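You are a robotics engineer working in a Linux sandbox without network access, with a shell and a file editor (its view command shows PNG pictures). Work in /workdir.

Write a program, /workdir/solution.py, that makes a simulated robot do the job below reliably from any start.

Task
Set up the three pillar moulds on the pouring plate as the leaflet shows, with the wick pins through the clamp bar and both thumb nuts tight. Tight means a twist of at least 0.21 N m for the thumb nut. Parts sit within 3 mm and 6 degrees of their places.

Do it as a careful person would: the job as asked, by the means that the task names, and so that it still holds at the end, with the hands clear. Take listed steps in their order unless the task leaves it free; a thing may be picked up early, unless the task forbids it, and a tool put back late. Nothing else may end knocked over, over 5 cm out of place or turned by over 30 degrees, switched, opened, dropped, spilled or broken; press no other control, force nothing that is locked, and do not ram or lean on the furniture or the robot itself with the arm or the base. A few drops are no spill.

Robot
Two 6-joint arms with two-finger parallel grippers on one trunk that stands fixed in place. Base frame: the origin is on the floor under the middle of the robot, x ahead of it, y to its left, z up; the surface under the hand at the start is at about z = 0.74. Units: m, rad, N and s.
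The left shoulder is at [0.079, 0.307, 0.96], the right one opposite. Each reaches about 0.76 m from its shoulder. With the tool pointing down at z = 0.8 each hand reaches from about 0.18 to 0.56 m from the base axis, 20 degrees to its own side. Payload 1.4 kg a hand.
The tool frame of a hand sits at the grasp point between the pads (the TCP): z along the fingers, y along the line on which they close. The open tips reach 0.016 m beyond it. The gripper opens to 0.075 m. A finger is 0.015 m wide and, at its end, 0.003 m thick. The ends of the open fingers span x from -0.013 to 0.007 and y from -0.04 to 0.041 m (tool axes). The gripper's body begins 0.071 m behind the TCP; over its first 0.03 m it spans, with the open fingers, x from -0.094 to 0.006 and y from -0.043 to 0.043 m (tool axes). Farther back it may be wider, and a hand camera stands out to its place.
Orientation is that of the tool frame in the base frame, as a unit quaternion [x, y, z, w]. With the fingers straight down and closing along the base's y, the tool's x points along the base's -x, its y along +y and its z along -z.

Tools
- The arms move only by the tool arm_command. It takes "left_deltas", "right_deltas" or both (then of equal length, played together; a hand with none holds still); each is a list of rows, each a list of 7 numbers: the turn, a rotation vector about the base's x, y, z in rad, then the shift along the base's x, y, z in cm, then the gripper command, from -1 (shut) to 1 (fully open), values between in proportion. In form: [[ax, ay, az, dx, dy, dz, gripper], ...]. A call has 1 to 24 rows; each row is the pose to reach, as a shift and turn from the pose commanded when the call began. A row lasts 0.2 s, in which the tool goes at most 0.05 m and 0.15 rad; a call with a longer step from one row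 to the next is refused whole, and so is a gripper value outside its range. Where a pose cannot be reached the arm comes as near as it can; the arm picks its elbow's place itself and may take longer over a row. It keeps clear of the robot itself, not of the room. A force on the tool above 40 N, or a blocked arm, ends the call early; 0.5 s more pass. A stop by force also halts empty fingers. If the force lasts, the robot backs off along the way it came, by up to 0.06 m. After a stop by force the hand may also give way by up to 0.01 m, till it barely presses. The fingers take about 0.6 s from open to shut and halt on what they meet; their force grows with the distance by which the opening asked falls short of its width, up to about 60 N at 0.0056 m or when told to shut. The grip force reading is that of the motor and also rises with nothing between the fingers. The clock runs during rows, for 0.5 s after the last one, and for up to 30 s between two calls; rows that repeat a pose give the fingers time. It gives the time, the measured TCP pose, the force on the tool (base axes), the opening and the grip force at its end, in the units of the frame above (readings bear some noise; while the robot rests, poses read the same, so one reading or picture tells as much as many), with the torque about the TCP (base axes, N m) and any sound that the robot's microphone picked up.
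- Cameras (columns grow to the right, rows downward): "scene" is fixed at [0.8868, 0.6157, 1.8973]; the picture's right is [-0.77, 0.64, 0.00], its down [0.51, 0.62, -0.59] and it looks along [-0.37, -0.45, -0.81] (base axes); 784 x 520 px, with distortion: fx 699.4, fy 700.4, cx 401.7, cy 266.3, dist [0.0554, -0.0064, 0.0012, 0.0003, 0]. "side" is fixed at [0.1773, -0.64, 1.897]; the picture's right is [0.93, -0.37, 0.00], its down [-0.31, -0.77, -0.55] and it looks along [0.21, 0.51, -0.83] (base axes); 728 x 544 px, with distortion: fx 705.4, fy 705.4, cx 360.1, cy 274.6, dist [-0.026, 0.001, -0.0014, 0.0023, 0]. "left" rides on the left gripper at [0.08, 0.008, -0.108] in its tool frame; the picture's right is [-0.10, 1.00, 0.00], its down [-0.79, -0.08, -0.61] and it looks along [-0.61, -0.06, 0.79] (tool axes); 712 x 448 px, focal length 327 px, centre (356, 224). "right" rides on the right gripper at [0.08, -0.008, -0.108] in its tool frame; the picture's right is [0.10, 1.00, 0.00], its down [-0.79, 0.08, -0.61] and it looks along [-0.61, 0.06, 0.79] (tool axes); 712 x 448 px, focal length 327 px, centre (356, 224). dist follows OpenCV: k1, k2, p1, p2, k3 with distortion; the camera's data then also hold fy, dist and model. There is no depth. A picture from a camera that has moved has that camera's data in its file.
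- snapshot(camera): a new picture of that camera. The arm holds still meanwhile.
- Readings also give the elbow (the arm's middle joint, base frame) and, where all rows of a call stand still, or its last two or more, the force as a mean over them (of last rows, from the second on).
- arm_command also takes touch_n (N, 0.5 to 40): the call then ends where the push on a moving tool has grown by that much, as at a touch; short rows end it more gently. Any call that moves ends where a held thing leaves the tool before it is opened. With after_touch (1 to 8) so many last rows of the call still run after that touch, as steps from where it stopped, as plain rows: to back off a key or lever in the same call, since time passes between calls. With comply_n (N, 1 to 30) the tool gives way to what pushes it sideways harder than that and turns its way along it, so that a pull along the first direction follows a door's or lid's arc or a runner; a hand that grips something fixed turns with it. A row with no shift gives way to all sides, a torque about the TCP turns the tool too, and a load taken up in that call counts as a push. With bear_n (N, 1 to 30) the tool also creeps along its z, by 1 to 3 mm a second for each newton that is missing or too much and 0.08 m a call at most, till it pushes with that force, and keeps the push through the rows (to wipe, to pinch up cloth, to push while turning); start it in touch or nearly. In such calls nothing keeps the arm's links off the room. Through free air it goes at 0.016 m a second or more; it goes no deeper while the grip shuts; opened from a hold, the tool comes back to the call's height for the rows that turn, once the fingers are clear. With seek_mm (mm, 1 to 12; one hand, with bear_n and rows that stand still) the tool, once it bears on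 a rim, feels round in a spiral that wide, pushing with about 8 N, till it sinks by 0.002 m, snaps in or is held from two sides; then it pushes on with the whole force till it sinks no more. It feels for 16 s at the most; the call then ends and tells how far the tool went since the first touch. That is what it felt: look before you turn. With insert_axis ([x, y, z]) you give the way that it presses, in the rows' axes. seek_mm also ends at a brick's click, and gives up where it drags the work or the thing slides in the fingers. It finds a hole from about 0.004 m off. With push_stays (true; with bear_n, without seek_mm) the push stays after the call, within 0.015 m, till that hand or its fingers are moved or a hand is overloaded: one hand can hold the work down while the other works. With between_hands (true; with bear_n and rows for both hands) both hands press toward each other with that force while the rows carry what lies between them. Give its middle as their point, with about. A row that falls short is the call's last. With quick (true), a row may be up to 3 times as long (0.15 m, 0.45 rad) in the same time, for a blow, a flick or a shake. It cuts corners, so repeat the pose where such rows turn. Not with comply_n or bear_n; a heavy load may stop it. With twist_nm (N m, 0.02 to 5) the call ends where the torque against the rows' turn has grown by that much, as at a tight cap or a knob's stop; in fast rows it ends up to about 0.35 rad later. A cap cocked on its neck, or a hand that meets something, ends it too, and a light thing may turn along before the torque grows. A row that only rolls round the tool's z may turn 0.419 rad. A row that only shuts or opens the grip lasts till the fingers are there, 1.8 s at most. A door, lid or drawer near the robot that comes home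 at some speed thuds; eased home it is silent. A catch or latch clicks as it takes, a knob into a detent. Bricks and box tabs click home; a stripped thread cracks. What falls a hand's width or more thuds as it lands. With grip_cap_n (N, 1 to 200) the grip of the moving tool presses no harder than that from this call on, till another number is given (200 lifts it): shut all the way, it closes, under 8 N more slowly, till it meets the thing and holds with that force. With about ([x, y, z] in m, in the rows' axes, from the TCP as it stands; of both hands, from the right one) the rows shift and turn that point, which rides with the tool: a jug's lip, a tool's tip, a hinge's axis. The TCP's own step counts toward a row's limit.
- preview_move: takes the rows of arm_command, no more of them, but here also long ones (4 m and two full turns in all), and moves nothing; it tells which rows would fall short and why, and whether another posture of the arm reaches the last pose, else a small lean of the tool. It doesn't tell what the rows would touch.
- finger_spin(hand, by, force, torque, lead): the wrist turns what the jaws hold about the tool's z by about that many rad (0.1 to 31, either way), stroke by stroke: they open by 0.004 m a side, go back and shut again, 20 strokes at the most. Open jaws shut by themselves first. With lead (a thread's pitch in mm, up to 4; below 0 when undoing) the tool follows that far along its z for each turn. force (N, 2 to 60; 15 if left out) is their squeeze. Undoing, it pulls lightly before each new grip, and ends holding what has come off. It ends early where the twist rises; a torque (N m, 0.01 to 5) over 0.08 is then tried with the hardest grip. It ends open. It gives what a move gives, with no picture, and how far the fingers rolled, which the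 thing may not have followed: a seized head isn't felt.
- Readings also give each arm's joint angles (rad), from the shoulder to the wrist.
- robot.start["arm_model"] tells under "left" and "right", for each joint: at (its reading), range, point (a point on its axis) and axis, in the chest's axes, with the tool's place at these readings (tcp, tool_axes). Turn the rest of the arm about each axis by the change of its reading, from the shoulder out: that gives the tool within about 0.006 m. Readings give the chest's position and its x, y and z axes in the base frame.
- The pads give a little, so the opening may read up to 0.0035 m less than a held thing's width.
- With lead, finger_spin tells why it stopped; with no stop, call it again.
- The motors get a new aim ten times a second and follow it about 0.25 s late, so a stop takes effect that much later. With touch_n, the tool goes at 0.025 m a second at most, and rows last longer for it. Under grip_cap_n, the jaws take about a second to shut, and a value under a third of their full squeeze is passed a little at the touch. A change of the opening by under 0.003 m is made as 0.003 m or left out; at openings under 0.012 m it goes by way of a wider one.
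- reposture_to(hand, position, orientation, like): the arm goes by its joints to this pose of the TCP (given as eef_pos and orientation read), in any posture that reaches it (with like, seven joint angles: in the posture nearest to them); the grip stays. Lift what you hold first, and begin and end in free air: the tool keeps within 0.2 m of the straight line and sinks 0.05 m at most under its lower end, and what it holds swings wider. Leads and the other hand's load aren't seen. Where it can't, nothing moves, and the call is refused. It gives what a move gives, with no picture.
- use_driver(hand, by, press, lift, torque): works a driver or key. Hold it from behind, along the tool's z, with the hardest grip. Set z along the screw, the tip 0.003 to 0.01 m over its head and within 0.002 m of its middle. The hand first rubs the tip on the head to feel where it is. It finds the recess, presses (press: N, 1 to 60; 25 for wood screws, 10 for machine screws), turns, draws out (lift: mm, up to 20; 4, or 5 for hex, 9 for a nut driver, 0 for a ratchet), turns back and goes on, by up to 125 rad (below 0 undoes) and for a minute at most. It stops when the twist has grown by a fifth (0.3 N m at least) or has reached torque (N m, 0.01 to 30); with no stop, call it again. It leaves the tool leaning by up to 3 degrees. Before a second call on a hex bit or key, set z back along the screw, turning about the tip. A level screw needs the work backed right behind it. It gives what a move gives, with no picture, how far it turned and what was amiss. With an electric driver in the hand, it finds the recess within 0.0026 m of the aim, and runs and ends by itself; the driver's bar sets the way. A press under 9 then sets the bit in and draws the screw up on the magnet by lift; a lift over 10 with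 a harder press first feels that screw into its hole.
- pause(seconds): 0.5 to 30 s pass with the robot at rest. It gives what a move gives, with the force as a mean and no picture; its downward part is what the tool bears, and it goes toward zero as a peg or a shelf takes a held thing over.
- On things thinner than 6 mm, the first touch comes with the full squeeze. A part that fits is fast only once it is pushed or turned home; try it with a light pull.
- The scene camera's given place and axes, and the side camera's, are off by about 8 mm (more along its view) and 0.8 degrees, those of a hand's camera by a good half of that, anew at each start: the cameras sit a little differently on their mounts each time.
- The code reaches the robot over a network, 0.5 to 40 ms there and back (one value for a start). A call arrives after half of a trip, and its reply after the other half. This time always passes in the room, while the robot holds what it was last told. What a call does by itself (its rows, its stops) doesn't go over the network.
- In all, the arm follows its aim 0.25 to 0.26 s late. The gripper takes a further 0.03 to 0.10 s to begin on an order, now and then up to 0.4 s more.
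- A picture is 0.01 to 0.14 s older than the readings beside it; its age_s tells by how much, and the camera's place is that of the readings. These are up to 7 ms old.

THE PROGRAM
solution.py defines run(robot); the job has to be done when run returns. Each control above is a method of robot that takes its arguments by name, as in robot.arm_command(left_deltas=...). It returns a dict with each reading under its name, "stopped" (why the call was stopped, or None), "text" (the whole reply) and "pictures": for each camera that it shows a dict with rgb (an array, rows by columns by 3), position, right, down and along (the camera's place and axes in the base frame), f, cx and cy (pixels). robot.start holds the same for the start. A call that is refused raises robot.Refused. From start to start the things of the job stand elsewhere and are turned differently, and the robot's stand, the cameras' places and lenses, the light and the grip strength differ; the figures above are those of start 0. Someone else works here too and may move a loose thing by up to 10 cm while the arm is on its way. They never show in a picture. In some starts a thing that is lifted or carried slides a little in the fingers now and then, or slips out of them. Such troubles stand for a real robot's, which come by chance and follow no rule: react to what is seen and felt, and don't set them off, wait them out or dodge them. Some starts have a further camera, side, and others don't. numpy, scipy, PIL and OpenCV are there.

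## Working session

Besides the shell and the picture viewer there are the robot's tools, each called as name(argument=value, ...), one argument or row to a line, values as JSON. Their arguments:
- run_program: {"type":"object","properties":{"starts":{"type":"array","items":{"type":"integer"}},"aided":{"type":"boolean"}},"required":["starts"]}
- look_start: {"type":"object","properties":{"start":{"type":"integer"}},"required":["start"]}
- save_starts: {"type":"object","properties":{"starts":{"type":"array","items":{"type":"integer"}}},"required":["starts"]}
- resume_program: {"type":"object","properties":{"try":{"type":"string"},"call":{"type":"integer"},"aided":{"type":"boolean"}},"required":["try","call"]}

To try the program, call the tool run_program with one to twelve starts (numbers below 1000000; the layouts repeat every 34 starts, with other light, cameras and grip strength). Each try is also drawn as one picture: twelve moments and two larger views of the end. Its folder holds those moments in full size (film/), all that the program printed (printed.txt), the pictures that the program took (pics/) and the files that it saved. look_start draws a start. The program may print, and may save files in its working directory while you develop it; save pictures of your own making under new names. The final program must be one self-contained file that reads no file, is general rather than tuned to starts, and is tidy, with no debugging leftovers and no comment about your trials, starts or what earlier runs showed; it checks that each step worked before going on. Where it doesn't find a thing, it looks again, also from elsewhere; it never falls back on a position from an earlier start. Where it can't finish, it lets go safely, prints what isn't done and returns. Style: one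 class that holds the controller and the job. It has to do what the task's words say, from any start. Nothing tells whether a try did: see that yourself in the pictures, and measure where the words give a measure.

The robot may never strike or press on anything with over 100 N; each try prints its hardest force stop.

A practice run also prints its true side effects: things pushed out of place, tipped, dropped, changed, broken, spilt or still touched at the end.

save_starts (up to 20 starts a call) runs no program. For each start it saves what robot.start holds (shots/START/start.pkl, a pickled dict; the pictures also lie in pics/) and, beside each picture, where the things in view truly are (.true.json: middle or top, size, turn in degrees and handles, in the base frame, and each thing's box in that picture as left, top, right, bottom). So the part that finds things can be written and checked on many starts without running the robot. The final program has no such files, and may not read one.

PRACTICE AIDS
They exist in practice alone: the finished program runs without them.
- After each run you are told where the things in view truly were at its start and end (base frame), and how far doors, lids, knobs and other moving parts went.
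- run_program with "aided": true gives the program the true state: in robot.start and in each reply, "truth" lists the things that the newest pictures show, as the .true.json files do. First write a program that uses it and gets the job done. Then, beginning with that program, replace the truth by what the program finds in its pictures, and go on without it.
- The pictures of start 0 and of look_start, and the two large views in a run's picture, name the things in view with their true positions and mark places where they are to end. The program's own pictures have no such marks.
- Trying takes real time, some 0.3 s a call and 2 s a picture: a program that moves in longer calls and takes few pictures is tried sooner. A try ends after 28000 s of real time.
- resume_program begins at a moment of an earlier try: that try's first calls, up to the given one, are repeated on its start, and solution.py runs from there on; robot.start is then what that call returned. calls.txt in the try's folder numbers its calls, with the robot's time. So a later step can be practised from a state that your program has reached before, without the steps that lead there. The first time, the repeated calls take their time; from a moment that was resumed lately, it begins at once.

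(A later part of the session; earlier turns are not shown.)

```bash
cd /workdir && sed -n 1,420p src/f_job.py
```

```text
    # ---- Handling ----

    def sight(self, arm, thing):
        """Takes a picture that has to show a thing."""
        self.look(arm)
        if not seen(thing) and thing.placed:
            self.shaken = True
        elif not seen(thing):
            self.forget(thing)
        require(seen(thing), f'the {thing.name} is not where it was')

    def approach(self, thing, plan):
        """Brings an open hand to its hold on a part, with two looks on the way."""
        arm, shape = plan.arm, thing.shape

        def target(back):
            return self.where(thing) @ plan.turn @ plan.link @ pose([0, 0, -back])

        require(plan.cost < np.inf, f'the {thing.name} is out of reach')
        arm.grip = min(shape.width + 30, OPEN)
        require(self.reach(arm, target(BACK)), f'the way to the {thing.name} is blocked')
        self.sight(arm, thing)
        require(not self.lost, 'something has been moved')
        arm.grip = plan.opening
        self.glide(arm, target(16))
        self.sight(arm, thing)
        require(not self.lost, 'something has been moved')
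        require(self.settle(arm, target(0), PAD[None], .7), f'the hand does not get round the {thing.name}')

    def grasp(self, thing, plan):
        """Grips a part and lifts it."""
        arm, shape = plan.arm, thing.shape
        self.approach(thing, plan)
        self.jaws(arm, 0, grip_cap_n=10 if shape.soft else 200 if shape.radius > 100 else 40)
        width = shape.width if abs(plan.link[2, 1]) < .5 else 2 * shape.middle[2]
        if not (.6 * width if shape.soft else max(width - 4.5, .5)) < arm.opening < width + 2.5:
            self.jaws(arm, plan.opening)
            self.back_off(arm)
            self.forget(thing)
            raise RuntimeError(f'the grip on the {thing.name} failed')
        ideal = inv(plan.link)
        off = gap(ideal, inv(self.where(arm.tool)) @ self.where(thing) @ plan.turn) * [1, 0, 1, 0, 1, 0]
        self.reset(thing, moved(ideal, off), arm.tool, 0)
        self.P[thing.block, thing.block] = self.slack(thing) / 2
        arm.load, arm.held = thing, arm.opening
        self.lift(arm)

    def lift(self, arm):
        """Raises the held part clear of the board or of all that stands on the plate, and lets go where it is stuck."""
        thing, rise = arm.load, 20
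        W, T = self.where(thing), self.where(arm.tool)
        if not self.vacant(W[None, :3, 3], 0)[0]:
            way = SEATS[kind(thing.name)]
            rise = np.clip(BOARD + way.height + way.over - W[2, 3], 5, 120)
        for height in sorted({min(rise, 20), rise}):
            goal = shifted(T, [0, 0, height])
            if self.glide(arm, goal, pace=8, free=False) and gap(self.where(arm.tool), goal)[2] > 13:
                self.release(arm, inv(self.where(self.plate)) @ self.where(thing), self.plate, spread(2, 3, 2, 2))
                raise RuntimeError(f'the {thing.name} is stuck')

    def release(self, arm, T, parent, covariance):
        """Lets go of the held part, which then lies at T in the parent's frame, backs away and looks at it."""
        self.drive(arm, [arm.q], free=False)
        thing, arm.load = arm.load, None
        thing.shape = self.kit[thing.name]
        self.reset(thing, T, parent, covariance)
        self.jaws(arm, thing.shape.width + 6)
        self.back_off(arm)
        self.sight(arm, thing)

    def back_off(self, arm):
        return any(self.glide(arm, self.where(arm.tool) @ pose([0, 0, -back]), pace=12) for back in (BACK, 50, 30, 15))

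    def put_down(self, arm, W):
        """Sets the held part on the board at the pose W."""
        thing = arm.load
        turn = self.setting(arm, W, 20)
        require(turn is not None and self.reach(arm, shifted(W @ turn @ inv(thing.T), [0, 0, 20])),
                f'the {thing.name} cannot be put down')
        self.look(arm)
        T = W @ turn @ inv(thing.T)
        self.glide(arm, T, pace=4, free=False)
        self.press(arm, T, thing.T[:3, 3], 4)
        W = moved(toppled(thing.shape, W) @ turn, gap(W @ turn, self.where(thing)) * [1, 1, 0, 0, 0, 1])
        self.release(arm, W, None, self.resting(4, 4, W))

    def shift(self, thing, spots, fit=lambda W: True):
        """Takes a part to the first of the poses on the board that a hand gets to and that is fit for what follows."""
        grips = self.grips(thing, self.where(thing), ANY_TILT, 9)[:24]
        for W in spots if grips else ():
            plan = self.plan(thing, grips, W, 20, 8)
            if plan.cost < np.inf and fit(toppled(thing.shape, W)):
                self.grasp(thing, plan)
                return self.put_down(plan.arm, W)
        if self.mishaps > 2:
            self.forget(thing)
        raise RuntimeError(f'the {thing.name} is out of reach')

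    def lay_aside(self, keep=None):
        """Puts down what the hands hold, unless it has the name keep."""
        for arm in self.arms.values():
            thing = arm.load
            if thing is not None and thing.name != keep:
                W = next((W for W in self.spots(thing, self.where(thing)[:3, 3]) if self.setting(arm, W, 20) is not None), None)
                require(W is not None, f'there is no room to put the {thing.name} down')
                self.put_down(arm, W)

    def fetch(self, name, seat, over):
        """Picks up a part with a hand that also gets to its seat, by way of other places on the board if need be."""
        def plan_from(W):
            return self.plan(thing, self.grips(thing, W), self.where(self.plate) @ seat, over)

        def helps(W):
            return plan_from(W).cost < np.inf if W[2, 2] > .9 else self.grips(thing, W, -TILTS[4:6])

        for _ in range(4):
            for thing in self.loose(name):
                plan = plan_from(self.where(thing))
                if plan.cost < np.inf:
                    self.grasp(thing, plan)
                    return plan.arm
            self.shift(thing, self.spots(thing, (self.where(self.plate) @ seat)[:3, 3]), helps)
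        raise RuntimeError(f'the {name} is out of reach')

    def short_of(self, thing, seat):
        """The shift and turn by which a part is off its seat on the plate."""
        return gap(self.where(self.plate) @ seat, self.where(thing))

    def insert(self, arm, seat, way):
        """Sets the held part into its seat, a pose in the plate's frame, and lets go of it."""
        thing = arm.load
        turn = self.setting(arm, self.where(self.plate) @ seat, way.over)
        if turn is None:
            self.lay_aside()
            raise RuntimeError(f'the {thing.name} has to be taken anew')
        seat = seat @ turn

        def target(height, aside=0):
            """The tool's pose with the part at a height over its seat; after each miss a little to another side."""
            side = min(thing.tries, 1) * np.array([np.cos(2.4 * thing.tries), np.sin(2.4 * thing.tries)])
            return self.where(self.plate) @ pose([0, aside, 0]) @ seat @ pose([*side, height]) @ inv(thing.T)

        def sight_rack():
            aligned = self.look(arm).aligned
            rack = [t for t in self.things if (t.placed or t is self.plate) and t.score is not None]
            self.plate.astray = not aligned or bool(rack) and not any(map(seen, rack))
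            require(not self.plate.astray, 'the plate is not where it was')

        def goes_home():
            for catch in way.catches:
                if way.feel:
                    self.press(arm, target(catch), thing.T[:3, 3], 1.5, way.feel * DEG)
                self.glide(arm, target(max(catch - 11, -1)), pace=3, free=False)
                self.P[self.plate.block, self.plate.block] += spread(.3, 0, 0, .1)
                if catch > 12 and self.short_of(thing, seat)[2] > catch - 5.5:
                    return False
            if catch > 12:
                self.glide(arm, target(-1), pace=3, free=False)
            if way.force:
                self.press(arm, target(-1), thing.T[:3, 3], way.force, way.rock * (2.5 if thing.shape.sides else 8) * DEG)
            self.look(arm)
            return self.short_of(thing, seat)[2] < way.short

        entry = way.catches[0]
        require(self.reach(arm, target(way.over, way.aside)), 'the way to the plate is blocked')
        sight_rack()
        self.shaken = not self.checked and any(part.score is not None and not seen(part) for part in self.exposed())
        require(not self.shaken, 'a part that was set does not show')
        if thing.shape.flips:
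            for height, aside in ((way.over, way.aside), (way.over, 0), (entry + 14, 0)):
                require(self.glide(arm, target(height, aside)), f'the {thing.name} does not get over its wick pin')
            sight_rack()
        for _ in range(3):
            self.glide(arm, target(entry + 5), pace=5)
            sight_rack()
            self.settle(arm, target(entry + 2.5), put(thing.T, thing.shape.feet), .6)
            if goes_home():
                break
            thing.tries += 1
            self.lift(arm)
        else:
            self.shaken = True
            self.lay_aside()
            raise RuntimeError(f'the {thing.name} does not go home')
        above = pose([0, 0, max(self.short_of(thing, seat)[2] - 1.5, 0)])
        self.release(arm, seat @ above, self.plate, spread(.7, 1.2, 1.5, 1.5))
        off = self.short_of(thing, seat)
        require(np.linalg.norm(off[:2]) < 3.2 and -3.5 < off[2] < way.short + 1 and np.linalg.norm(off[3:5]) < way.lean * DEG,
                f'the {thing.name} does not sit in its place')
        return thing

    # ---- The nuts ----

    def twist_felt(self, arm, nut):
        """The torque with which the hand at rest turns a nut clockwise."""
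        lever = (self.where(arm.tool) - self.where(nut))[:3, 3] / 1000
        return self.reply[arm.hand + '_wrist_torque'][2] + np.cross(lever, self.reply[arm.hand + '_ft_force'])[2]

    def around(self, nut, swing, yaws):
        """The tool's poses on a nut at some headings."""
        return np.array([pose(self.where(nut)[:3, 3] - [0, 0, .5], yaw=yaw) @ swing.link for yaw in yaws])

    def stroke(self, nut, swing, torque):
        """Turns the gripped nut through one swing, once it is snug in small steps. Returns whether it took the torque."""
        arm, yaw, step = swing.arm, swing.yaws[0], FINE
        for _ in range(60):
            turn = min(step if nut.snug else np.pi, yaw - swing.yaws[-1])
            if turn < DEG:
                break
            yaws = np.linspace(yaw, yaw - turn, 2 + int(turn / STEP - .01))[1:]
            through = self.drive(arm, self.joints_for(arm, self.around(nut, swing, yaws), arm.q)[0], free=False,
                                 **({'twist_nm': SNUG} if turn > FINE else {}))
            require(arm.opening > nut.shape.width - 4, 'the thumb nut slipped out of the grip')
            felt, low = self.twist_felt(arm, nut), nut.T[2, 3] < CLAMPED + 2
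            yaw = yaws[-1] if through else yaw + gap(self.around(nut, swing, [yaw])[0], self.where(arm.tool))[5]
            nut.snug |= low and (felt > SNUG or not through)
            if low and felt > torque:
                return True
            step = FINE if felt > .12 or not through else min(2 * step, 4 * STEP)
        return False

    def screw(self, nut, torque, height=-np.inf):
        """Turns a nut down, stroke by stroke, till it takes the torque or is at the height."""
        swing = self.swing(self.where(nut)[:3, 3])
        require(swing.value > -np.inf, 'a thumb nut is out of reach')
        arm = swing.arm
        arm.grip = nut.shape.width + 12
        require(self.reach(arm, self.around(nut, swing, swing.yaws)[0] @ pose([0, 0, -30])), 'the way to a thumb nut is blocked')
        for _ in range(45):
            self.P[nut.block, nut.block] += spread(0, .6, 0, 0)
            self.sight(arm, nut)
            if nut.T[2, 3] < height:
                break
            require(self.settle(arm, self.around(nut, swing, swing.yaws)[0], PAD[None], 1.2), 'the hand does not get round a thumb nut')
            self.jaws(arm, 0, grip_cap_n=200 if nut.snug else 40)
            try:
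                done = self.stroke(nut, swing, torque)
            finally:
                self.jaws(arm, nut.shape.width + 11)
            if done:
                break
            self.drive(arm, self.joints_for(arm, self.around(nut, swing, swing.yaws[-3::-2]), arm.q)[0], quick=True)
        else:
            raise RuntimeError('a thumb nut does not come tight')
        self.back_off(arm)
        self.sight(arm, nut)

    # ---- The job ----

    def survey(self):
        for arm in self.arms.values():
            arm.mounted = arm.mounted or self.see_fingers(self.view(arm, self.robot.start['pictures'][arm.hand]))
        self.plate = self.plate or self.find_plate()
        self.site = self.where(self.plate)
        self.find(put(self.site, LANE)[0], fallen=False)

    def pull(self, arm, link, W):
        """Pulls the hooked plate to the pose W, harder each time, with a force square to the fingers so that they stay down."""
        toward = -W[:3, 1]
        goal = shifted(W @ link, 8 * toward)
        try:
            for force in np.arange(6, 20, 1.5):
                self.glide(arm, goal, pace=4, free=False, wrench=np.r_[force * goal[:3, 0], 0, 0, 0])
                if gap(self.where(arm.tool), goal)[:3] @ toward < 5:
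                    break
        finally:
            self.reset(self.plate, shifted(W, gap(goal, self.where(arm.tool))[:3] * [1, 1, 0]), None, self.resting(10, 5))
            self.plate.astray = True
        self.drive(arm, [arm.q], free=False)

    def draw_plate(self):
        """Draws the plate nearer by its rear edge, where it stands too far off for setting the bar on."""
        self.lay_aside()
        bar, way = self.loose('clamp bar')[0], SEATS['bar']

        def cost(pull):
            W = self.where(self.plate) @ pose([0, 5 - pull, 0])
            return self.plan(bar, self.grips(bar, W @ pose([0, -115, 0])), W @ pose([0, 0, way.height]), way.over).cost + pull / 40

        if cost(0) < np.inf:
            return
        W = self.where(self.plate) @ pose([0, -min(range(12, 73, 4), key=cost), 0])
        slab, front = carried(W, self.plate.shape.bodies[0][0]), self.site[:3, 3] - 150 * self.site[:3, 1]
        for thing in self.things:
            if thing is not self.plate and apart([slab], [put(self.where(thing), thing.shape.cloud)]) < 15:
                self.shift(thing, [W @ pose([0, -115, 0])] if thing is bar else self.spots(thing, front))
        plan = self.plan(self.plate, self.grips(self.plate, self.where(self.plate)), W, 0)
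        self.approach(self.plate, plan)
        self.pull(plan.arm, plan.link, W)
        self.withdraw()
        self.catch_up()
        require(cost(5) < np.inf, 'the plate stands too far off')

    def depth(self, thing):
        """How far back on the board a thing lies. Those in front are taken first, so that the others can be carried low."""
        return -np.inf if thing.parent is not None else (inv(self.site) @ self.where(thing))[1, 3]

    def loose(self, name):
        """The parts of a kind that are not yet in place; where there are none, it searches for them."""
        if name in self.missing() and all(t.placed for t in self.things if t.name == name):
            self.find(put(self.site, LANE)[0])
        things = sorted((t for t in self.things if t.name == name and not t.placed), key=self.depth)
        require(things, f'no {name} is to be seen')
        return things

    def mount(self, name, x, what):
        """Puts a part in its place, at x along the plate."""
        way = SEATS[kind(name)]
        under = [t for t in self.things if t.placed and t.shape.soft and abs(t.T[0, 3] - x) < 5]
        seat = under[0].T @ pose([0, 0, 12]) if way.height == 24 else pose([x, 0, way.height])
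        self.lay_aside(keep=name if self.mishaps < 3 else None)
        arm = next((arm for arm in self.arms.values() if arm.load is not None), None) or self.fetch(name, seat, way.over)
        thing = self.insert(arm, seat, way)
        height = thing.T[2, 3] if name == 'thumb nut' else seat[2, 3]
        self.reset(thing, pose([*seat[:2, 3], height], yaw=heading(thing.T)), self.plate, spread(.2, .05, .05, .5))
        thing.placed = what

    def tighten(self, x, *limits):
        self.screw(min((t for t in self.things if t.name == 'thumb nut'), key=lambda t: abs(t.T[0, 3] - x)), *limits)

    def steps(self):
        """The steps that are left, in the leaflet's order: what each achieves, and the step."""
        def first(name):
            return min((self.depth(t) for t in self.things if t.name == name), default=0)

        mounts = [(part.format(form), POCKETS[form][2], f'{part.format(form)} at the {form} pocket')
                  for part in ('{} seal', 'wick pin', '{} tube') for form in sorted(POCKETS, key=lambda form: first(part.format(form)))]
        mounts.append(('clamp bar', 0, 'clamp bar on'))
        mounts += [(part, x, f'{part} on the {side} stud') for part in ('collar', 'thumb nut') for side, x in zip(HANDS, STUDS)]
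        left, right = STUDS
        steps = [('parts found', self.survey), ('plate within reach', self.draw_plate),
                 *((what, partial(self.mount, name, x, what)) for name, x, what in mounts),
                 ('left nut run down', partial(self.tighten, left, SNUG, CLAMPED + 1.1)),
                 ('right nut run down', partial(self.tighten, right, SNUG)),
                 ('left nut tight', partial(self.tighten, left, TIGHT)),
                 ('right nut tight', partial(self.tighten, right, TIGHT)),
                 ('left nut checked', partial(self.tighten, left, TIGHT))]
        return [(what, step) for what, step in steps if what not in self.done]

    def advance(self):
        what, step = self.steps()[0]
        step()
        self.done.add(what)
        self.checked = False

    def withdraw(self):
        """Takes the hands straight away from whatever they are near."""
        for arm in self.arms.values():
            if self.room([self.where(arm.tool)], arm.opening, arm.load, self.surroundings(arm.load))[0] < 15:
                self.back_off(arm) if arm.load is None else self.lift(arm)

    def exposed(self):
        """The parts that are set, but not yet kept in their places by later ones."""
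        placed = [t for t in self.things if t.placed]
        return [part for part in placed if not any(covers(upper, part) for upper in placed)]

    def check_rack(self):
        """Looks with empty hands, from up to three sides, whether a part has left its place, and has it set again."""
        self.lay_aside()
        for part in self.exposed():
            needed, scores = SURE if part.name == 'wick pin' else GOOD, []      # a seal's bore looks much like a pin's foot
            for turns in ((-.3, 0, .3), (-1, -.6), (.6, 1)):
                view = max(scores, default=0) < needed and self.peer(self.where(part)[:3, 3], turns)
                if view and view.aligned and part.score is not None:
                    scores.append(part.score)
            if max(scores, default=1) < needed:
                self.done.discard(part.placed)
                self.forget(part)

    def catch_up(self):
        """Finds again what has left its place."""
        if self.plate is not None and self.plate.astray:
            self.find_plate_again()
        while self.lost or self.shaken:
            if self.lost:
                near, self.lost = self.lost[-1], []
                self.find(near)
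            else:
                self.check_rack()
                self.shaken, self.checked = bool(self.lost), True

    def attempt(self, step):
        """Does a step, and after a mishap does it again from a fresh look. Returns the last mishap if it stays undone."""
        trouble = None
        for self.mishaps in range(7):
            try:
                if trouble:
                    self.withdraw()
                self.catch_up()
                return step()
            except (RuntimeError, self.robot.Refused) as error:
                trouble = error
        return trouble

    def let_go(self):
        self.withdraw()
        self.lay_aside()
        for arm in self.arms.values():
            require(self.park(arm), 'an arm cannot get clear')

    def run(self):
        trouble = None
        while self.steps() and not trouble:
            trouble = self.attempt(self.advance)
        if trouble:
            print(f'Stopped, as {trouble}. Not done:', '; '.join(what for what, _ in self.steps()))
        trouble = self.attempt(self.let_go)
        if trouble:
            print(f'The hands are not clear, as {trouble}.')


def run(robot):
    MouldRack(robot).run()
```

```bash
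cd /workdir && cat src/c_vision.py
```

```text
    # ---- Seeing ----

    def view(self, arm, picture):
        """Prepares a hand camera's picture. The small error of the arm's model is partly new in each."""
        keep = .7 * np.exp(-np.linalg.norm(gap(arm.seen_at, arm.reading) * [1, 1, 1, 200, 200, 200]) / 50)
        block = arm.tool.block
        arm.tool.T = twist(keep * gap(np.eye(4), arm.tool.T))
        self.P[block] *= keep
        self.P[:, block] *= keep
        self.P[block, block] += (1 - keep ** 2) * spread(.5, .5, .12, .12)
        arm.seen_at = arm.reading
        image = cv2.GaussianBlur(picture['rgb'].astype(np.float32), (0, 0), .5)
        gx, gy = (cv2.Sobel(image, cv2.CV_32F, dx, 1 - dx) / 8 for dx in (1, 0))
        xx, xy, yy = (gx * gx).sum(2), (gx * gy).sum(2), (gy * gy).sum(2)
        grain = cv2.GaussianBlur(np.dstack([xx - yy, 2 * xy]) / (xx + yy + 8 ** 2)[..., None], (0, 0), 1.8)
        return Record(arm=arm, image=image, grain=grain, f=picture['f'], centre=np.array([picture['cx'], picture['cy']]) - .5,
                      hand=gripper(round(arm.opening) + (arm.load is not None)))

    @staticmethod
    def pixels(view, points):
        return view.f * points[..., :2] / np.maximum(points[..., 2:], 1) + view.centre

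    @staticmethod
    def inside(view, uv, margin=3):
        return ((uv > margin) & (uv < np.array(view.image.shape[1::-1]) - 1 - margin)).all(-1)

    def blockers(self, view, thing=None):
        """What may hide a thing: shapes with their poses in the camera's frame."""
        back = inv(self.where(view.arm.camera))
        other = self.other(view.arm)
        return [(t.shape, back @ self.where(t)) for t in self.things if t is not thing] + [
            (view.hand, inv(view.arm.camera.T)), (gripper(round(other.opening)), back @ self.where(other.tool))]

    def outline(self, view, shape, blockers, T):
        """The visible edge samples of a shape at pose T in the camera's frame, and which share of it they are."""
        eye, edges = inv(T)[:3, 3], [shape.edges]
        for radius, z0, z1, x in shape.rods:
            out = eye[:2] - [x, 0]
            if np.linalg.norm(out) > 1.05 * radius:
                for angle in np.arctan2(out[1], out[0]) + np.array([-1, 1]) * np.arccos(radius / np.linalg.norm(out)):
                    foot = [x + radius * np.cos(angle), radius * np.sin(angle)]
                    edges.append(line([*foot, z0], [*foot, z1], 3.))
        edges = np.vstack(edges)
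        if shape is not view.hand:
            edges = edges[~hidden(shape, edges[:, :3], eye)]
        points = put(T, edges[:, :3])
        shown = (points[:, 2] > 20) & self.inside(view, self.pixels(view, points))
        rays = points / np.linalg.norm(points, axis=1)[:, None]
        for other, U in blockers:
            middle = put(U, other.middle)[0]
            near = shown & (np.linalg.norm(np.cross(rays, middle), axis=1) < other.radius + 3)
            if near.any():
                shown[near] = ~hidden(other, put(inv(U), points[near]), inv(U)[:3, 3])
        edges, points = edges[shown], points[shown]
        along = 10 * (self.pixels(view, points + .1 * edges[:, 3:6] @ T[:3, :3].T) - self.pixels(view, points))
        scale = np.linalg.norm(along, axis=1) + 1e-9
        nx, ny = along[:, ::-1].T * [[-1], [1]] / scale
        return Record(points=edges[:, :3], normals=np.c_[nx, ny], grain=np.c_[nx * nx - ny * ny, 2 * nx * ny],
                      weights=np.minimum(scale * edges[:, 6] / 3, 1), share=shown.mean() if len(shown) else 0)

    def slopes(self, view, edge, T):
        """How each sample moves across its edge in the picture as the shape moves in its own axes."""
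        points = put(T, edge.points)
        across = view.f / points[:, 2:] * np.c_[edge.normals, -(edge.normals * points[:, :2]).sum(1) / points[:, 2]]
        across = across @ T[:3, :3]
        return self.pixels(view, points), np.c_[across, np.cross(edge.points, across)]

    @staticmethod
    def ridges(view, uv, normals, reach):
        """Colour steps along each sample's normal: their distances and how clear they are."""
        offsets = np.arange(-reach - 1, reach + 1.1, .5)
        grid = uv[:, None] + offsets[:, None] * normals[:, None]
        lines = [cv2.remap(view.image, (grid + k * normals[:, None, ::-1] * [1, -1]).astype(np.float32), None,
                           cv2.INTER_CUBIC, borderMode=cv2.BORDER_REPLICATE) for k in (-1, 0, 1)]
        profile = sum(lines) / 3
        slope = np.linalg.norm(profile[:, 2:] - profile[:, :-2], axis=2)
        a, b, c = slope[:, :-2], slope[:, 1:-1], slope[:, 2:]
        askew = np.linalg.norm(lines[2] - lines[0], axis=2)[:, 2:-2] / 2
        clear = np.where((b > a) & (b >= c) & (b > 3), b ** 2 / (b ** 2 + 7 ** 2 + 6 * askew ** 2), 0)
        best = np.argsort(-clear, 1)[:, :5]
        places = offsets[2:-2] + .25 * (a - c) / np.minimum(a - 2 * b + c, -1e-6)
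        return np.take_along_axis(places, best, 1), np.take_along_axis(clear, best, 1)

    def fit(self, view, trace, T, S, x):
        """Draws an outline onto the picture's edges, from T moved by x on, with S as the prior covariance of x."""
        result = Record(score=0., x=x, size=0., share=0.)
        for widths in ((2.5, 2.5, 2, 1.6, 1.3), (1.2, 1, .8, .7, .7, .7)):
            U = T @ twist(x)
            edge = trace(U)
            if edge.weights.sum() < 6:
                return result
            start = self.pixels(view, put(U, edge.points))
            places, clear = self.ridges(view, start, edge.normals, int(3 * widths[0]))
            for width in widths:
                uv, J = self.slopes(view, edge, T @ twist(x))
                off = places - ((uv - start) * edge.normals).sum(1)[:, None]
                match = clear * np.exp(-.5 * (off / width) ** 2)
                total = match.sum(1)
                weights = edge.weights * total / (total + .3)
                H = J.T @ (J * weights[:, None]) / (1.3 * width) ** 2
                pull = J.T @ (edge.weights * (match * off).sum(1) / (total + .3)) / (1.3 * width) ** 2 + H @ x
                x = S @ np.linalg.solve(np.eye(6) + H @ S, pull)
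        parallel = (edge.normals @ edge.normals.T) ** 16 @ edge.weights     # so that no one straight edge makes the score
        score = np.average(total / (total + .3), weights=edge.weights / (parallel + 3) ** .75)
        return Record(score=score, x=x, H=H, pull=pull, size=edge.weights.sum(), share=edge.share)

    def rate(self, view, edge, poses):
        """How well the grain of the picture runs along an outline at each of many poses."""
        some = slice(None, None, 1 + len(edge.points) // 90)
        grain = cv2.remap(view.grain, self.pixels(view, put(poses, edge.points[some])).astype(np.float32), None, cv2.INTER_LINEAR)
        return grain.reshape(len(poses), -1) @ (edge.grain[some] * edge.weights[some, None]).ravel() / edge.weights[some].sum()

    def doubt(self, view, edge, T, S):
        """By how many pixels an outline may be off."""
        J = self.slopes(view, edge, T)[1]
        return np.sqrt(np.einsum('ij,jk,ik->i', J, S, J).mean()) if edge.weights.sum() > 6 else 0

    def hunt(self, view, trace, T, S):
        """The best fit of an outline whose pose is T give or take S; trace gives the outline for a pose."""
        edge = trace(T)
        starts, doubt = [np.zeros(6)], self.doubt(view, edge, T, S)
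        if doubt > 2.2:
            J = self.slopes(view, edge, T)[1]
            values, vectors = np.linalg.eigh(S)
            root = vectors * np.sqrt(np.maximum(values, 0))
            X = 1.3 * self.dice.standard_normal((int(min(300 * doubt, 8000)), 6)) @ root.T
            for jitter in (.3, .15, .07):
                elite = X[np.argsort(-self.rate(view, edge, T @ twist(X)))[:40]]
                X = np.vstack([elite, np.repeat(elite, 25, 0) + jitter * self.dice.standard_normal((1000, 6)) @ root.T])
            for x in X[np.argsort(-self.rate(view, edge, T @ twist(X)))[:300]]:
                if len(starts) < 4 and all(np.std(J @ (x - s)) > 2 for s in starts):
                    starts.append(x)
        return max((self.fit(view, trace, T, S, x) for x in starts), key=lambda f: f.score)

    def expect(self, view, node):
        """A node's pose in the camera's frame, how that changes with the state, and its covariance."""
        (W, J), (C, JC) = self.locate(node), self.locate(view.arm.camera)
        G = J - adjoint(inv(W) @ C) @ JC
        return inv(C) @ W, G, G @ self.P @ G.T

    def accept(self, G, found, bias, depth=0):
        """Feeds a fit to the filter, allowing for a bias, in mm, that all its edges share, and for a covariance in depth."""
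        soften = inv(np.eye(6) + found.H @ (spread(bias, bias, bias / 2, bias / 2) + depth))
        self.correct(G, soften @ found.H, soften @ found.pull)

    def see_fingers(self, view):
        """Measures from the open fingers how the camera sits on its mount."""
        camera = view.arm.camera
        T = inv(camera.T)
        G = np.zeros((6, len(self.P)))
        G[:, camera.block] = -adjoint(camera.T)
        found = self.hunt(view, partial(self.outline, view, view.hand, []), T, G @ self.P @ G.T)
        if found.score > .55:
            self.accept(G, found, .5)
        return found.score > .55

    def measure(self, view, thing):
        """Fits one thing to the picture. Returns the score, or None where too little of it shows."""
        T, G, S = self.expect(view, thing)
        trace = partial(self.outline, view, thing.shape, self.blockers(view, thing))
        share = trace(T).share
        if share < (.25 if thing.shape.radius < 100 else .025):
            return None
        slack = self.slack(thing) * (share > .2)
        found = self.hunt(view, trace, T, S + slack)
        if thing.parent is not None and not thing.placed and thing is not self.plate and found.score < view.arm.clarity:
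            wide = 12 * slack + spread(0, 2 + thing.shape.middle[2] / 5 * (thing is view.arm.load), 2, 0)
            slid = self.hunt(view, trace, T, S + wide)
            found, slack = (slid, wide) if slid.score > found.score + .03 else (found, slack)
        if found.size < 15:
            return None
        if thing.name == 'thumb nut' and thing.name in self.strayed and not thing.placed and thing is not view.arm.load and share > .6:
            F = flip(thing.shape)       # a fallen nut looks much the same either way up
            A = adjoint(F)
            if self.hunt(view, trace, T @ F, A @ (S + 4 * slack) @ A.T).score > found.score + .025:
                self.reset(thing, thing.T @ F, thing.parent, A @ (self.P[thing.block, thing.block] + 4 * slack) @ A.T)
                self.lost.append(self.where(thing)[:3, 3])
                return self.measure(view, thing)
        score = found.score / view.arm.clarity + FAINT * (thing is self.plate)
        if score > GOOD:
            view.arm.fits += 1
            view.arm.clarity += (found.score - view.arm.clarity) / min(view.arm.fits + 4, 25)
            ray = np.r_[inv(T)[:3, 3], 0, 0, 0] * GLARE * (thing is view.arm.load and thing.name == 'wick pin')
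            depth = np.outer(ray, ray)
            blur = inv(found.H + 1e-6 * np.eye(6)) + spread(.3, .3, .2, .2) + depth
            if found.x @ np.linalg.solve(S + blur, found.x) > 14:
                self.P[thing.block, thing.block] += 4 * slack
            self.accept(G, found, np.linalg.norm(T[:3, 3]) / 1500, depth)
        return score

    def align(self, view, things):
        """Fits all standing things as one to find the hand's own pose, which the joints' play may put further off than usual."""
        T, G, S = self.expect(view, things[0])
        members = [(t.shape, self.blockers(view, t), inv(self.where(things[0])) @ self.where(t)) for t in things]

        def trace(U):
            edges = [self.outline(view, shape, [(s, U @ inv(T) @ B) for s, B in blockers[:-2]] + blockers[-2:], U @ link)
                     for shape, blockers, link in members]
            return Record(points=np.vstack([put(link, e.points) for e, (_, _, link) in zip(edges, members)]), share=1.,
                          **{key: np.concatenate([vars(e)[key] for e in edges]) for key in ('normals', 'grain', 'weights')})

        block, play = view.arm.tool.block, spread(2, 2, .3, .3)
        found, edge = self.hunt(view, trace, T, S + G[:, block] @ play @ G[:, block].T), trace(T)
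        doubt, shift = (self.doubt(view, edge, T, C) for C in (S, np.outer(found.x, found.x)))
        if found.score < (.64 if doubt > 3 else .8) * view.arm.clarity or found.size < 60:
            return doubt <= 3
        if shift > 1.5 * doubt:
            self.P[block, block] += play
        self.accept(G, found, .7)
        return True

    def slack(self, thing):
        """How far a thing may have shifted since the last picture: on the board, or between the fingers."""
        if thing.placed:
            return np.zeros((6, 6))
        if thing.parent is None or thing.parent is self.plate:
            return self.resting(1, 1, thing.T)
        A = adjoint(inv(thing.T) @ pose(PAD))
        return A @ np.diag(np.square([1, .2, 1, .2 * DEG, 1.5 * DEG, .3 * DEG])) @ A.T

    def study(self, view):
        """Measures every thing near the camera, the most prominent first. Returns whether the picture fits as a whole."""
        eye, load = self.where(view.arm.camera)[:3, 3], view.arm.load
        if load is not None and load.shape.soft:
            load.shape = squeezed(self.kit[load.name], (view.arm.opening + .6) / load.shape.width)
        for thing in self.things:
            thing.score, thing.distance = None, np.linalg.norm(self.where(thing)[:3, 3] - eye)
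        near = sorted((t for t in self.things if t.distance < 330 + 2 * t.shape.radius), key=lambda t: t.distance / t.shape.radius)
        standing = [t for t in near if t.parent is None or t.parent is self.plate]
        if standing and not self.align(view, standing):
            return False
        for thing in near:
            thing.score = self.measure(view, thing)
        scores = [t.score for t in standing if t.score is not None]
        if len(scores) > 1 and np.percentile(scores, 70) < GOOD * .9:
            return False
        for thing in near:
            if thing.parent is None and thing is not self.plate and thing.score is not None:
                thing.trust += .4 * (thing.score - thing.trust)
                if thing.score < GOOD / 2 and thing.name not in self.strayed:
                    self.forget(thing)
        return True

    def tinted(self, view, name, T):
        """Whether the picture has a part's colour where the part would be."""
        uv = self.pixels(view, put(T, self.kit[name].tone))
        uv = uv[self.inside(view, uv)].astype(int)
        if not len(uv):
            return False
        hue, saturation, _ = cv2.cvtColor(np.median(view.image[uv[:, 1], uv[:, 0]], 0)[None, None] / 255, cv2.COLOR_RGB2HSV)[0, 0]
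        if name not in HUES:
            return saturation < .45
        return saturation > .3 and abs((hue - HUES[name] + 180) % 360 - 180) < 22

    def picture(self, arm):
        return self.robot.snapshot(camera=arm.hand)['pictures'][arm.hand]

    def look(self, arm):
        """Takes and studies a picture; where it fits badly, another one, with less trust in the hand's and the plate's pose."""
        for again in (True, False):
            view = self.view(arm, self.picture(arm))
            if not arm.mounted and arm.opening > OPEN - 2:
                arm.mounted = self.see_fingers(view)
            view.aligned = self.study(view)
            if view.aligned or not again:
                return view
            self.P[arm.tool.block, arm.tool.block] += spread(6, 6, 1.5, 1.5)
            if self.plate is not None and self.plate.parent is None:
                self.P[self.plate.block, self.plate.block] += spread(4, 0, 0, 2)
            self.play(arm, [arm.aim])

    # ---- Finding ----

    def leads(self, view, name, spots, rests, anywhere):
        """The most promising poses of a kind of part within 30 mm of the spots, in any of some poses of rest."""
        shape, hands, back = self.kit[name], self.blockers(view)[-2:], inv(self.where(view.arm.camera))
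        grid, leads = np.mgrid[-30:31:3, -30:31:3, :1].reshape(3, -1).T, []
        for spot in spots:
            shifts = twist(np.c_[grid, 0 * grid][anywhere | self.vacant(spot + grid)])
            for rest in rests if len(shifts) else ():
                W = shifted(rest, spot)
                edge = self.outline(view, shape, hands, back @ W)
                if edge.share > .3 and edge.weights.sum() > 12:
                    rates = self.rate(view, edge, back @ shifts @ W)
                    leads.append((rates.max(), shifts[rates.argmax()] @ W))
        best, count = [], 24 if anywhere else 8
        for _, W in sorted(leads, key=lambda lead: -lead[0])[:5 * count]:
            if sum(np.linalg.norm((W - other)[:3, 3]) < 15 for other in best) < count / 4 and self.tinted(view, name, back @ W):
                best.append(W)
        return best[:count]

    def scan(self, view, name, spots, yaws):
        """Fits of a kind of part that stands on the board near one of the spots."""
        camera, J = self.locate(view.arm.camera)
        trace, finds = partial(self.outline, view, self.kit[name], self.blockers(view)), []
        for W in self.leads(view, name, spots, [pose(yaw=yaw) for yaw in yaws], False):
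            T = inv(camera) @ W
            G = adjoint(inv(T)) @ J
            S = self.resting(2.5, np.ptp(yaws[:2]) / DEG / 2) + G @ self.P @ G.T * np.outer(*2 * [[0, 0, 1, 1, 1, 0]])
            fit = self.hunt(view, trace, T, S)
            if fit.score > min(.51, .82 * view.arm.clarity) and fit.share > (.35 if name == 'plate' else .5) and fit.size > 12:
                finds.append(Record(name=name, fit=fit, merit=fit.score, seen=T @ twist(fit.x),
                                    W=upright(W @ twist(fit.x)), S=self.resting(3, 3)))
        return finds

    def scan_fallen(self, view, name, spots):
        """Fits of a kind of part that has fallen over or onto something, made of edges that no known thing explains."""
        shape, back, known = self.kit[name], inv(self.where(view.arm.camera)), np.zeros_like(view.grain)
        for thing in self.things:
            T = back @ self.where(thing)
            edge = self.outline(view, thing.shape, self.blockers(view, thing), T)
            for uv, grain in zip(self.pixels(view, put(T, edge.points)), edge.grain):
                cv2.circle(known, uv.round().astype(int).tolist(), 2, grain.tolist(), -1)
        view = Record(**{**vars(view), 'grain': view.grain - .7 * known * np.maximum((known * view.grain).sum(2, keepdims=True), 0)})
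        long = shape.radius > 100
        rests = [lying(shape, yaw, lean, np.pi / 2 if lean > 1 or long else self.dice.uniform(0, 2 * np.pi)) for lean in shape.leans
                 for yaw in np.arange(0, 360, 5 if long else 10 if shape.sides or lean % np.pi else 360) * DEG]
        trace, finds, A = partial(self.outline, view, shape, self.blockers(view)), [], adjoint(pose(shape.middle))
        for W in self.leads(view, name, spots, rests, True):
            T = back @ W
            ray = np.r_[inv(T)[:3, 3] - shape.middle, 0, 0, 0] / 20
            fit = self.hunt(view, trace, T, A @ spread(2.5, 2.5, 6, 10 * bool(shape.sides)) @ A.T + np.outer(ray, ray))
            W, T = W @ twist(fit.x), T @ twist(fit.x)
            if fit.score > .8 * view.arm.clarity and fit.share > .5 and fit.size > 12 and put(W, shape.cloud)[:, 2].min() > BOARD - 12:
                edge = trace(T)
                u, v = self.pixels(view, put(T, edge.points)).round().astype(int).T
                fresh = 1 - np.maximum((known[v, u] * edge.grain).sum(1), 0).mean()
                at_rim = (np.abs(put(inv(self.site) @ W, shape.middle)[0, :2] - BOARD_MIDDLE) > BOARD_HALF - 15).any()
                S = A @ spread(4, 4, 12, 10 * bool(shape.sides)) @ A.T + np.outer(ray, ray)
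                finds.append(Record(name=name, merit=fit.score * fresh * (1 - .25 * at_rim), W=W, S=S @ inv(np.eye(6) + fit.H @ S / 100)))
        return [find for find in finds if find.merit > .68 * view.arm.clarity]

    def shows(self, thing):
        """Whether a thing shows clearly from two more sides, and is not sunk into the board or into another thing."""
        scores = []
        for turns in ((-1, -.6), (.6, 1)):
            if min(scores, default=1) > GOOD and self.peer(put(self.where(thing), thing.shape.middle)[0], turns) and thing.score:
                scores.append(thing.score)
        room = apart(self.surroundings(thing).bodies, [put(self.where(thing), thing.shape.cloud)])[0]
        return bool(scores) and np.mean(scores) > SURE - FAINT * thing.shape.soft and min(scores) > GOOD and room > -12

    def confirm(self, finds):
        """Takes the best few of some doubtful fits as things, if a closer look bears them out."""
        tried = []
        for find in sorted(finds, key=lambda f: -f.merit):
            middle = put(find.W, self.kit[find.name].middle)[0]
            if find.name in self.missing() and len(tried) < 4 and all(np.linalg.norm(middle - other) > 15 for other in tried):
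                tried.append(middle)
                thing = self.add_thing(find.name, find.W, find.S)
                if not self.shows(thing):
                    self.things = [t for t in self.things if t is not thing]

    def vacant(self, points, margin=8, skip=None):
        """Whether points lie clear of the known things' footprints."""
        free = np.ones(len(points), bool)
        for thing in self.things:
            if thing.parent is None and thing is not skip:
                sides = ConvexHull(put(self.where(thing), thing.shape.cloud)[:, :2]).equations
                free &= (points[:, :2] @ sides[:, :2].T + sides[:, 2]).max(1) > margin
        return free

    def missing(self):
        return [name for name, count in NEEDED.items() if sum(t.name == name for t in self.things) < count]

    def adopt(self, view, finds):
        """Takes the best of the fits as the things that are missing."""
        for find in sorted(finds, key=lambda f: -f.fit.score):
            W = self.where(view.arm.camera) @ find.seen
            if find.name in self.missing() and self.vacant(W[None, :3, 3])[0]:
                T, G, _ = self.expect(view, self.add_thing(find.name, upright(W), self.resting(30, 20)))
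                find.fit.pull = find.fit.H @ gap(np.eye(4), inv(T) @ find.seen)
                self.accept(G, find.fit, .4)

    def peer(self, point, turns=(-.5, 0, .5), hands=HANDS):
        """Looks at a point of the board or the rack from above all things, with the hand that gets there best."""
        options, height = [], max(BOARD + 200 - point[2], 110)
        for arm in (self.arms[hand] for hand in hands):
            out = np.arctan2(*(point - arm.points[0])[1::-1])
            for tilt in np.arange(0, 51, 10) * DEG:
                poses = np.array([pose(point, pointing(tilt, out + turn)) @ pose([10, 0, -height / np.cos(tilt)]) for turn in turns])
                options += [(cost + 2 * tilt, arm, T) for cost, T in zip(self.strain(arm, poses), poses) if cost < np.inf]
        for _, arm, T in sorted(options, key=lambda option: option[0])[:4]:
            arm.grip = OPEN if arm.load is None else arm.grip
            if self.reach(arm, T):
                return self.look(arm)
        return None

    def find_plate(self, askew=12):
        """Searches for the plate, which lies across the robot's way give or take so many degrees."""
        def fits(point, spots):
            view = self.peer(point, hands=HANDS[:1])
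            yaws = np.add.outer([-90, 90], np.arange(-askew, askew + 1, 3)) * DEG
            return view, [find for way in yaws if view for find in self.scan(view, 'plate', point + spots, way)]

        for x, y in ((460, 170), (460, 310), (460, 30), (580, 170), (380, 170), (580, 310), (580, 30)):
            finds = fits(np.array([x, y, BOARD]), np.mgrid[-60:121:60, -120:121:60, :1].reshape(3, -1).T)[1]
            if finds:
                self.adopt(*fits(max(finds, key=lambda find: find.merit).W[:3, 3], np.zeros((1, 3))))
            if 'plate' not in self.missing():
                return self.things[-1]
        raise RuntimeError('the pouring plate is not to be seen')

    def find_plate_again(self):
        if self.peer(self.where(self.plate)[:3, 3]) and (self.plate.score or 0) < SURE + FAINT:
            rack = [t for t in self.things if t is self.plate or t.parent is self.plate]
            self.things = [t for t in self.things if not any(t is part for part in rack)]
            try:
                self.plate = self.find_plate(30)
            finally:
                self.things += [t for t in rack if t.parent is not None or t is self.plate]
            for thing in rack:
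                thing.parent = thing.parent and self.plate
        self.plate.astray = False

    def in_sight(self, view, points):
        """Which points of the base frame a picture shows, well inside its frame and not too far off."""
        camera = self.where(view.arm.camera)
        seen = put(inv(camera), points)
        shown = (seen[:, 2] > 20) & self.inside(view, self.pixels(view, seen), 22) & (np.linalg.norm(seen, axis=1) < 400)
        for shape, U in self.blockers(view):
            shown &= ~hidden(shape, put(inv(U), seen), inv(U)[:3, 3])
        return shown

    def search(self, view, spots, fallen):
        """Searches a picture near the spots for the missing parts. Where any is found, every kind gets a trial, and the best wins."""
        def standing(names, spots):
            return [find for name in names for find in self.scan(view, name, spots, self.headings(name))]

        finds = standing(self.missing(), spots[spots[:, 2] < BOARD + 1])
        finds += standing(list(NEEDED)[1:], np.unique([[*find.W[:2, 3].round(-1), BOARD] for find in finds], axis=0))
        finds = [find for find in finds
                 if not any(other.merit > find.merit and np.linalg.norm((other.W - find.W)[:3, 3]) < 15 for other in finds)]
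        self.adopt(view, [find for find in finds if find.merit > .96 * view.arm.clarity])
        self.confirm([find for find in finds if self.vacant(find.W[None, :3, 3])[0]]
                     + [find for name in self.missing() if fallen for find in self.scan_fallen(view, name, spots)])

    def find(self, near, fallen=True):
        """Searches the board and the top of the rack for the loose parts that are missing, from the point near outward.

        A loose part that has lately shown badly may be a mistake for a missing one, so it is searched for as well.
        """
        tiles = put(self.site, np.mgrid[-360:361:60, -210:91:60, :1].reshape(3, -1).T) * [1, 1, 0] + [0, 0, BOARD]
        top = 121 if 'clamp bar on' in self.done else 26
        tiles = np.vstack([tiles, put(self.where(self.plate), line([-170, 0, top], [170, 0, top], 48)[:, :3])])
        for turns in ((-.5, 0, .5), (-1.3, -1, 1, 1.3)):
            unseen, point = np.ones(len(tiles), bool), np.r_[near[:2], BOARD]
            if self.missing():
                self.things = [t for t in self.things if t.trust > .85 or t.parent is not None]
            while self.missing() and unseen.any():
                view = self.peer(point, turns + self.dice.uniform(-.2, .2, 1))
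                if view and view.aligned:
                    shown = self.in_sight(view, tiles + [0, 0, 20])
                    self.search(view, tiles[shown], fallen)
                    unseen &= ~shown
                unseen &= np.linalg.norm(tiles - point, axis=1) > 45
                costs = np.linalg.norm(tiles - point, axis=1) + .5 * np.linalg.norm(tiles - near, axis=1)
                first = tiles[np.where(unseen, costs, np.inf).argmin()]
                point = tiles[unseen & (np.linalg.norm(tiles - first, axis=1) < 130)].mean(0) if unseen.any() else point
                unseen &= (tiles != first).any(1) | (np.linalg.norm(first - point) < 45)
            fallen = True

    def headings(self, name):
        sides = self.kit[name].sides
        count = 45 if name == 'clamp bar' else 24 // sides if sides else 1
        return heading(self.site) + np.arange(count) * 2 * np.pi / max(sides, 1) / count
```

```bash
cd /workdir && cat src/z_dev.py | sed -n 1,216p
```

```text
import time, pickle, os, traceback
np.set_printoptions(precision=2, suppress=True, linewidth=220)
NM = lambda n: n.replace(' mould', '').replace('pouring ', '').replace('nylon ', '')
Base = MouldRack
say = print


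def print(*a, **k):
    if os.getcwd() == '/workdir':
        return say(*a, **k)
    with open('log.txt', 'a') as f:
        say(*a, file=f)


class Dev(Base):
    calls = 0

    def __init__(self, robot):
        super().__init__(robot)
        self.note(robot.start)

    def note(self, r):
        self.now = r.get('truth') or []

    def command(self, arm, aims, **k):
        self.calls += 1
        try:
            return super().command(arm, aims, **k)
        finally:
            ex = {a: b for a, b in self.reply.items() if 'reach' in a or 'sound' in a}
            if self.reply['stopped'] or ex:
                print('   !', self.calls, self.reply['time_s'], self.reply['stopped'], ex, self.where(arm.tool)[:3, 3].round(), round(arm.opening, 1))

    def anchor(self, arm):
        self.calls += 1
        print('  ANCHOR', self.calls)
        super().anchor(arm)

    def picture(self, arm):
        r = self.robot.snapshot(camera=arm.hand)
        self.calls += 1
        self.note(r)
        if os.path.exists('/workdir/dev/dump'):
            self.dump(f'lk_{self.calls}.pkl', hand=arm.hand, shot=r['pictures'][arm.hand], truth=self.now)
        return r['pictures'][arm.hand]

    def study(self, view):
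        t0, arm = time.process_time(), view.arm
        C0 = self.where(arm.camera)
        L0 = arm.load and arm.load.T
        things = list(self.things)
        aligned = super().study(view)
        d = gap(C0, self.where(arm.camera))
        slid = '' if arm.load is None else f' slid {gap(L0, arm.load.T)[:3].round(1)} {(gap(L0, arm.load.T)[3:] / DEG).round(1)}'
        print(f"  look {self.calls} {arm.hand} t={self.reply['time_s']}{'' if aligned else ' UNALIGNED'}", d[:3].round(1), (d[3:] / DEG).round(1),
              ' '.join(f"{t.name[0]}{t.name.split()[-1][:2]}{t.score:.2f}" for t in things if t.score is not None), round(time.process_time() - t0, 1), slid)
        return aligned

    def adopt(self, view, finds):
        print('  finds', [(f.name, round(float(f.fit.score), 2), (self.where(view.arm.camera) @ f.seen)[:2, 3].round().tolist()) for f in sorted(finds, key=lambda f: -f.fit.score)], round(time.process_time()))
        super().adopt(view, finds)

    def forget(self, thing):
        print('  FORGET', thing.name, self.where(thing)[:3, 3].round(), thing.score)
        super().forget(thing)

    def compare(self, things=None):
        for t in things or self.things:
            W = self.where(t)
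            c = put(W, t.shape.middle)[0]
            cands = [x for x in self.now if NM(x['name']) == t.name]
            if cands:
                x = min(cands, key=lambda x: np.linalg.norm(1000 * np.array(x['centre']) - c))
                pl = [p for p in self.now if NM(p['name']) == 'plate']
                rel = pl and put(inv(pose([*(1000 * np.array(pl[0]['centre'][:2])), BOARD], yaw=heading(self.where(self.plate)))), 1000 * np.array([x['centre']]))[0].round(1)
                print('   cmp', t.name, c.round(1), (c - 1000 * np.array(x['centre'])).round(1), round(heading(W) / DEG, 1), x.get('yaw'), 'tilt', x.get('tilt'), 'rel', rel)

    def dump(self, name, **more):
        nodes = [t for t in self.nodes if hasattr(t, 'shape')]
        shapes = [t.shape for t in nodes]
        for t in nodes:
            t.shape = None if t.shape is self.kit[t.name] else t.shape
        d = {k: v for k, v in self.__dict__.items() if k not in ('robot', 'kit')}
        d['reply'] = {k: v for k, v in self.reply.items() if k != 'pictures'}
        pickle.dump({**d, **more}, open(name, 'wb'))
        for t, shape in zip(nodes, shapes):
            t.shape = shape

    def save(self, stage):
        self.stage = stage
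        self.dump(f'ck_{self.calls}.pkl')
        print(f'CHECKPOINT stage {stage} call {self.calls} t={self.reply["time_s"]} cpu={time.process_time():.0f} clock={time.strftime("%H:%M:%S")}')

    @classmethod
    def load(cls, name, robot=None):
        m = cls.__new__(cls)
        m.__dict__.update(pickle.load(open(name, 'rb')))
        m.robot, m.kit, m.mishaps, m.checked = robot, kit(), 0, False
        for a in m.arms.values():
            a.fits = getattr(a, 'fits', 30)
        if 'picture' in m.__dict__:
            m.shot = m.__dict__.pop('picture')
        for t in m.nodes:
            if hasattr(t, 'shape'):
                t.tries, t.trust = getattr(t, 'tries', 0), getattr(t, 'trust', 1.)
                t.shape = t.shape or m.kit[t.name]
                t.shape.flips, t.shape.leans, t.shape.stages = m.kit[t.name].flips, m.kit[t.name].leans, m.kit[t.name].stages
        if not hasattr(m, 'done'):
            m.done, m.shaken = {'parts found', 'plate within reach'}, False
            for t in m.things:
                if t.placed:
                    x = t.T[0, 3]
                    t.placed = 'clamp bar on' if t.name == 'clamp bar' else f"{t.name} on the {HANDS[int(x > 0)]} stud" if abs(x) > 100 else f"{t.name} at the {list(POCKETS)[round(x / 78) + 1]} pocket"
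                    m.done.add(t.placed)
        return m

    @classmethod
    def start(cls, robot):
        if robot.start.get('time_s', 0) == 0 and 'arm_model' in robot.start:
            m = cls(robot)
            m.stage = 0
            return m
        return cls.load(open('/workdir/dev/resume.txt').read().strip(), robot)

    def settle(self, arm, T, points, *a):
        n = self.calls
        ok = super().settle(arm, T, points, *a)
        if not ok or self.calls - n > 3:
            print('  settle', ok, self.calls - n, (put(self.where(arm.tool), points) - put(T, points)).round(1).tolist(), 'sag', (1000 * arm.sag).round(), 'fr', (1000 * arm.friction).round())
        return ok

    def jaws(self, arm, opening, **k):
        super().jaws(arm, opening, **k)
        if k:
            print('  jaws', round(arm.opening, 1), self.reply[arm.hand + '_finger_force'])

    def approach(self, thing, plan):
        if plan.cost < np.inf:
            print(' grasp', thing.name, round(plan.cost, 1), plan.arm.hand, round(np.arctan2(plan.link[0, 2], -plan.link[2, 2]) / DEG))
        super().approach(thing, plan)

    def draw_plate(self):
        self.chatty = True
        try:
            super().draw_plate()
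        finally:
            self.chatty = False
            self.compare()

    def glide(self, arm, T, **k):
        done = super().glide(arm, T, **k)
        if getattr(self, 'chatty', 0) and 'wrench' in k:
            print('   pull', k['wrench'][:3].round(), gap(self.where(arm.tool), T)[:3].round(1), (gap(self.where(arm.tool), T)[3:] / DEG).round(1), self.reply[arm.hand + '_ft_force'])
        return done

    def short_of(self, thing, seat):
        off = super().short_of(thing, seat)
        print('    off', off[:3].round(1), (off[3:] / DEG).round(1), [self.reply[h + '_ft_force'] for h in HANDS if self.arms[h].load is thing])
        return off

    def release(self, arm, *a):
        thing = arm.load
        try:
            super().release(arm, *a)
        finally:
            self.compare([thing])

    def twist_felt(self, arm, nut):
        tq = super().twist_felt(arm, nut)
        print(f'    twist {tq:.2f} yaw {heading(self.where(arm.tool)) / DEG:.0f} h {nut.T[2, 3] - CLAMPED:.1f}', self.reply[arm.hand + '_ft_force'], round(arm.opening, 1),
              [(x['centre'][2], x.get('yaw')) for x in self.now if x['name'][-3:] == 'nut'])
        return tq

    def swing(self, point):
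        s = super().swing(point)
        print(' swing', s.arm.hand, round(s.value, 1), (s.yaws[[0, -1]] / DEG).round(), round(np.arccos(-s.link[2, 2]) / DEG))
        return s

    def attempt(self, step):
        def logged():
            try:
                return step()
            except Exception as e:
                print(' TROUBLE', self.calls, self.reply['time_s'], repr(e))
                say('TROUBLE', self.calls, str(e)[:60])
                open('truth.txt', 'a').write(f"{self.calls} {[(NM(x['name']), x['centre'], x.get('tilt')) for x in self.now]}\n")
                self.dump(f'tr_{self.calls}.pkl')
                raise
        return super().attempt(logged)

    def advance(self):
        print('STEP', len(self.done), self.steps()[0][0])
        self.stage = len(self.done)
        super().advance()

    def confirm(self, finds):
        print('  fallen', [(f.name, round(float(f.merit), 2), put(inv(self.site) @ f.W, self.kit[f.name].middle)[0].round().tolist(), round(np.arccos(np.clip(f.W[2, 2], -1, 1)) / DEG)) for f in sorted(finds, key=lambda f: -f.merit)[:4]], round(time.process_time()))
        super().confirm(finds)

    def shows(self, thing):
        ok = super().shows(thing)
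        print('  confirmed' if ok else '  refuted', thing.name, round(np.arccos(self.where(thing)[2, 2]) / DEG))
        self.compare([thing])
        return ok

    def go(self, last=99):
        while self.steps() and len(self.done) <= last:
            trouble = self.attempt(self.advance)
            if trouble:
                print('FAILED', self.steps()[0][0], trouble)
                say('FAILED', self.steps()[0][0], trouble)
                break
            self.save(len(self.done))
        print('let go', self.attempt(self.let_go), self.reply['time_s'])
```

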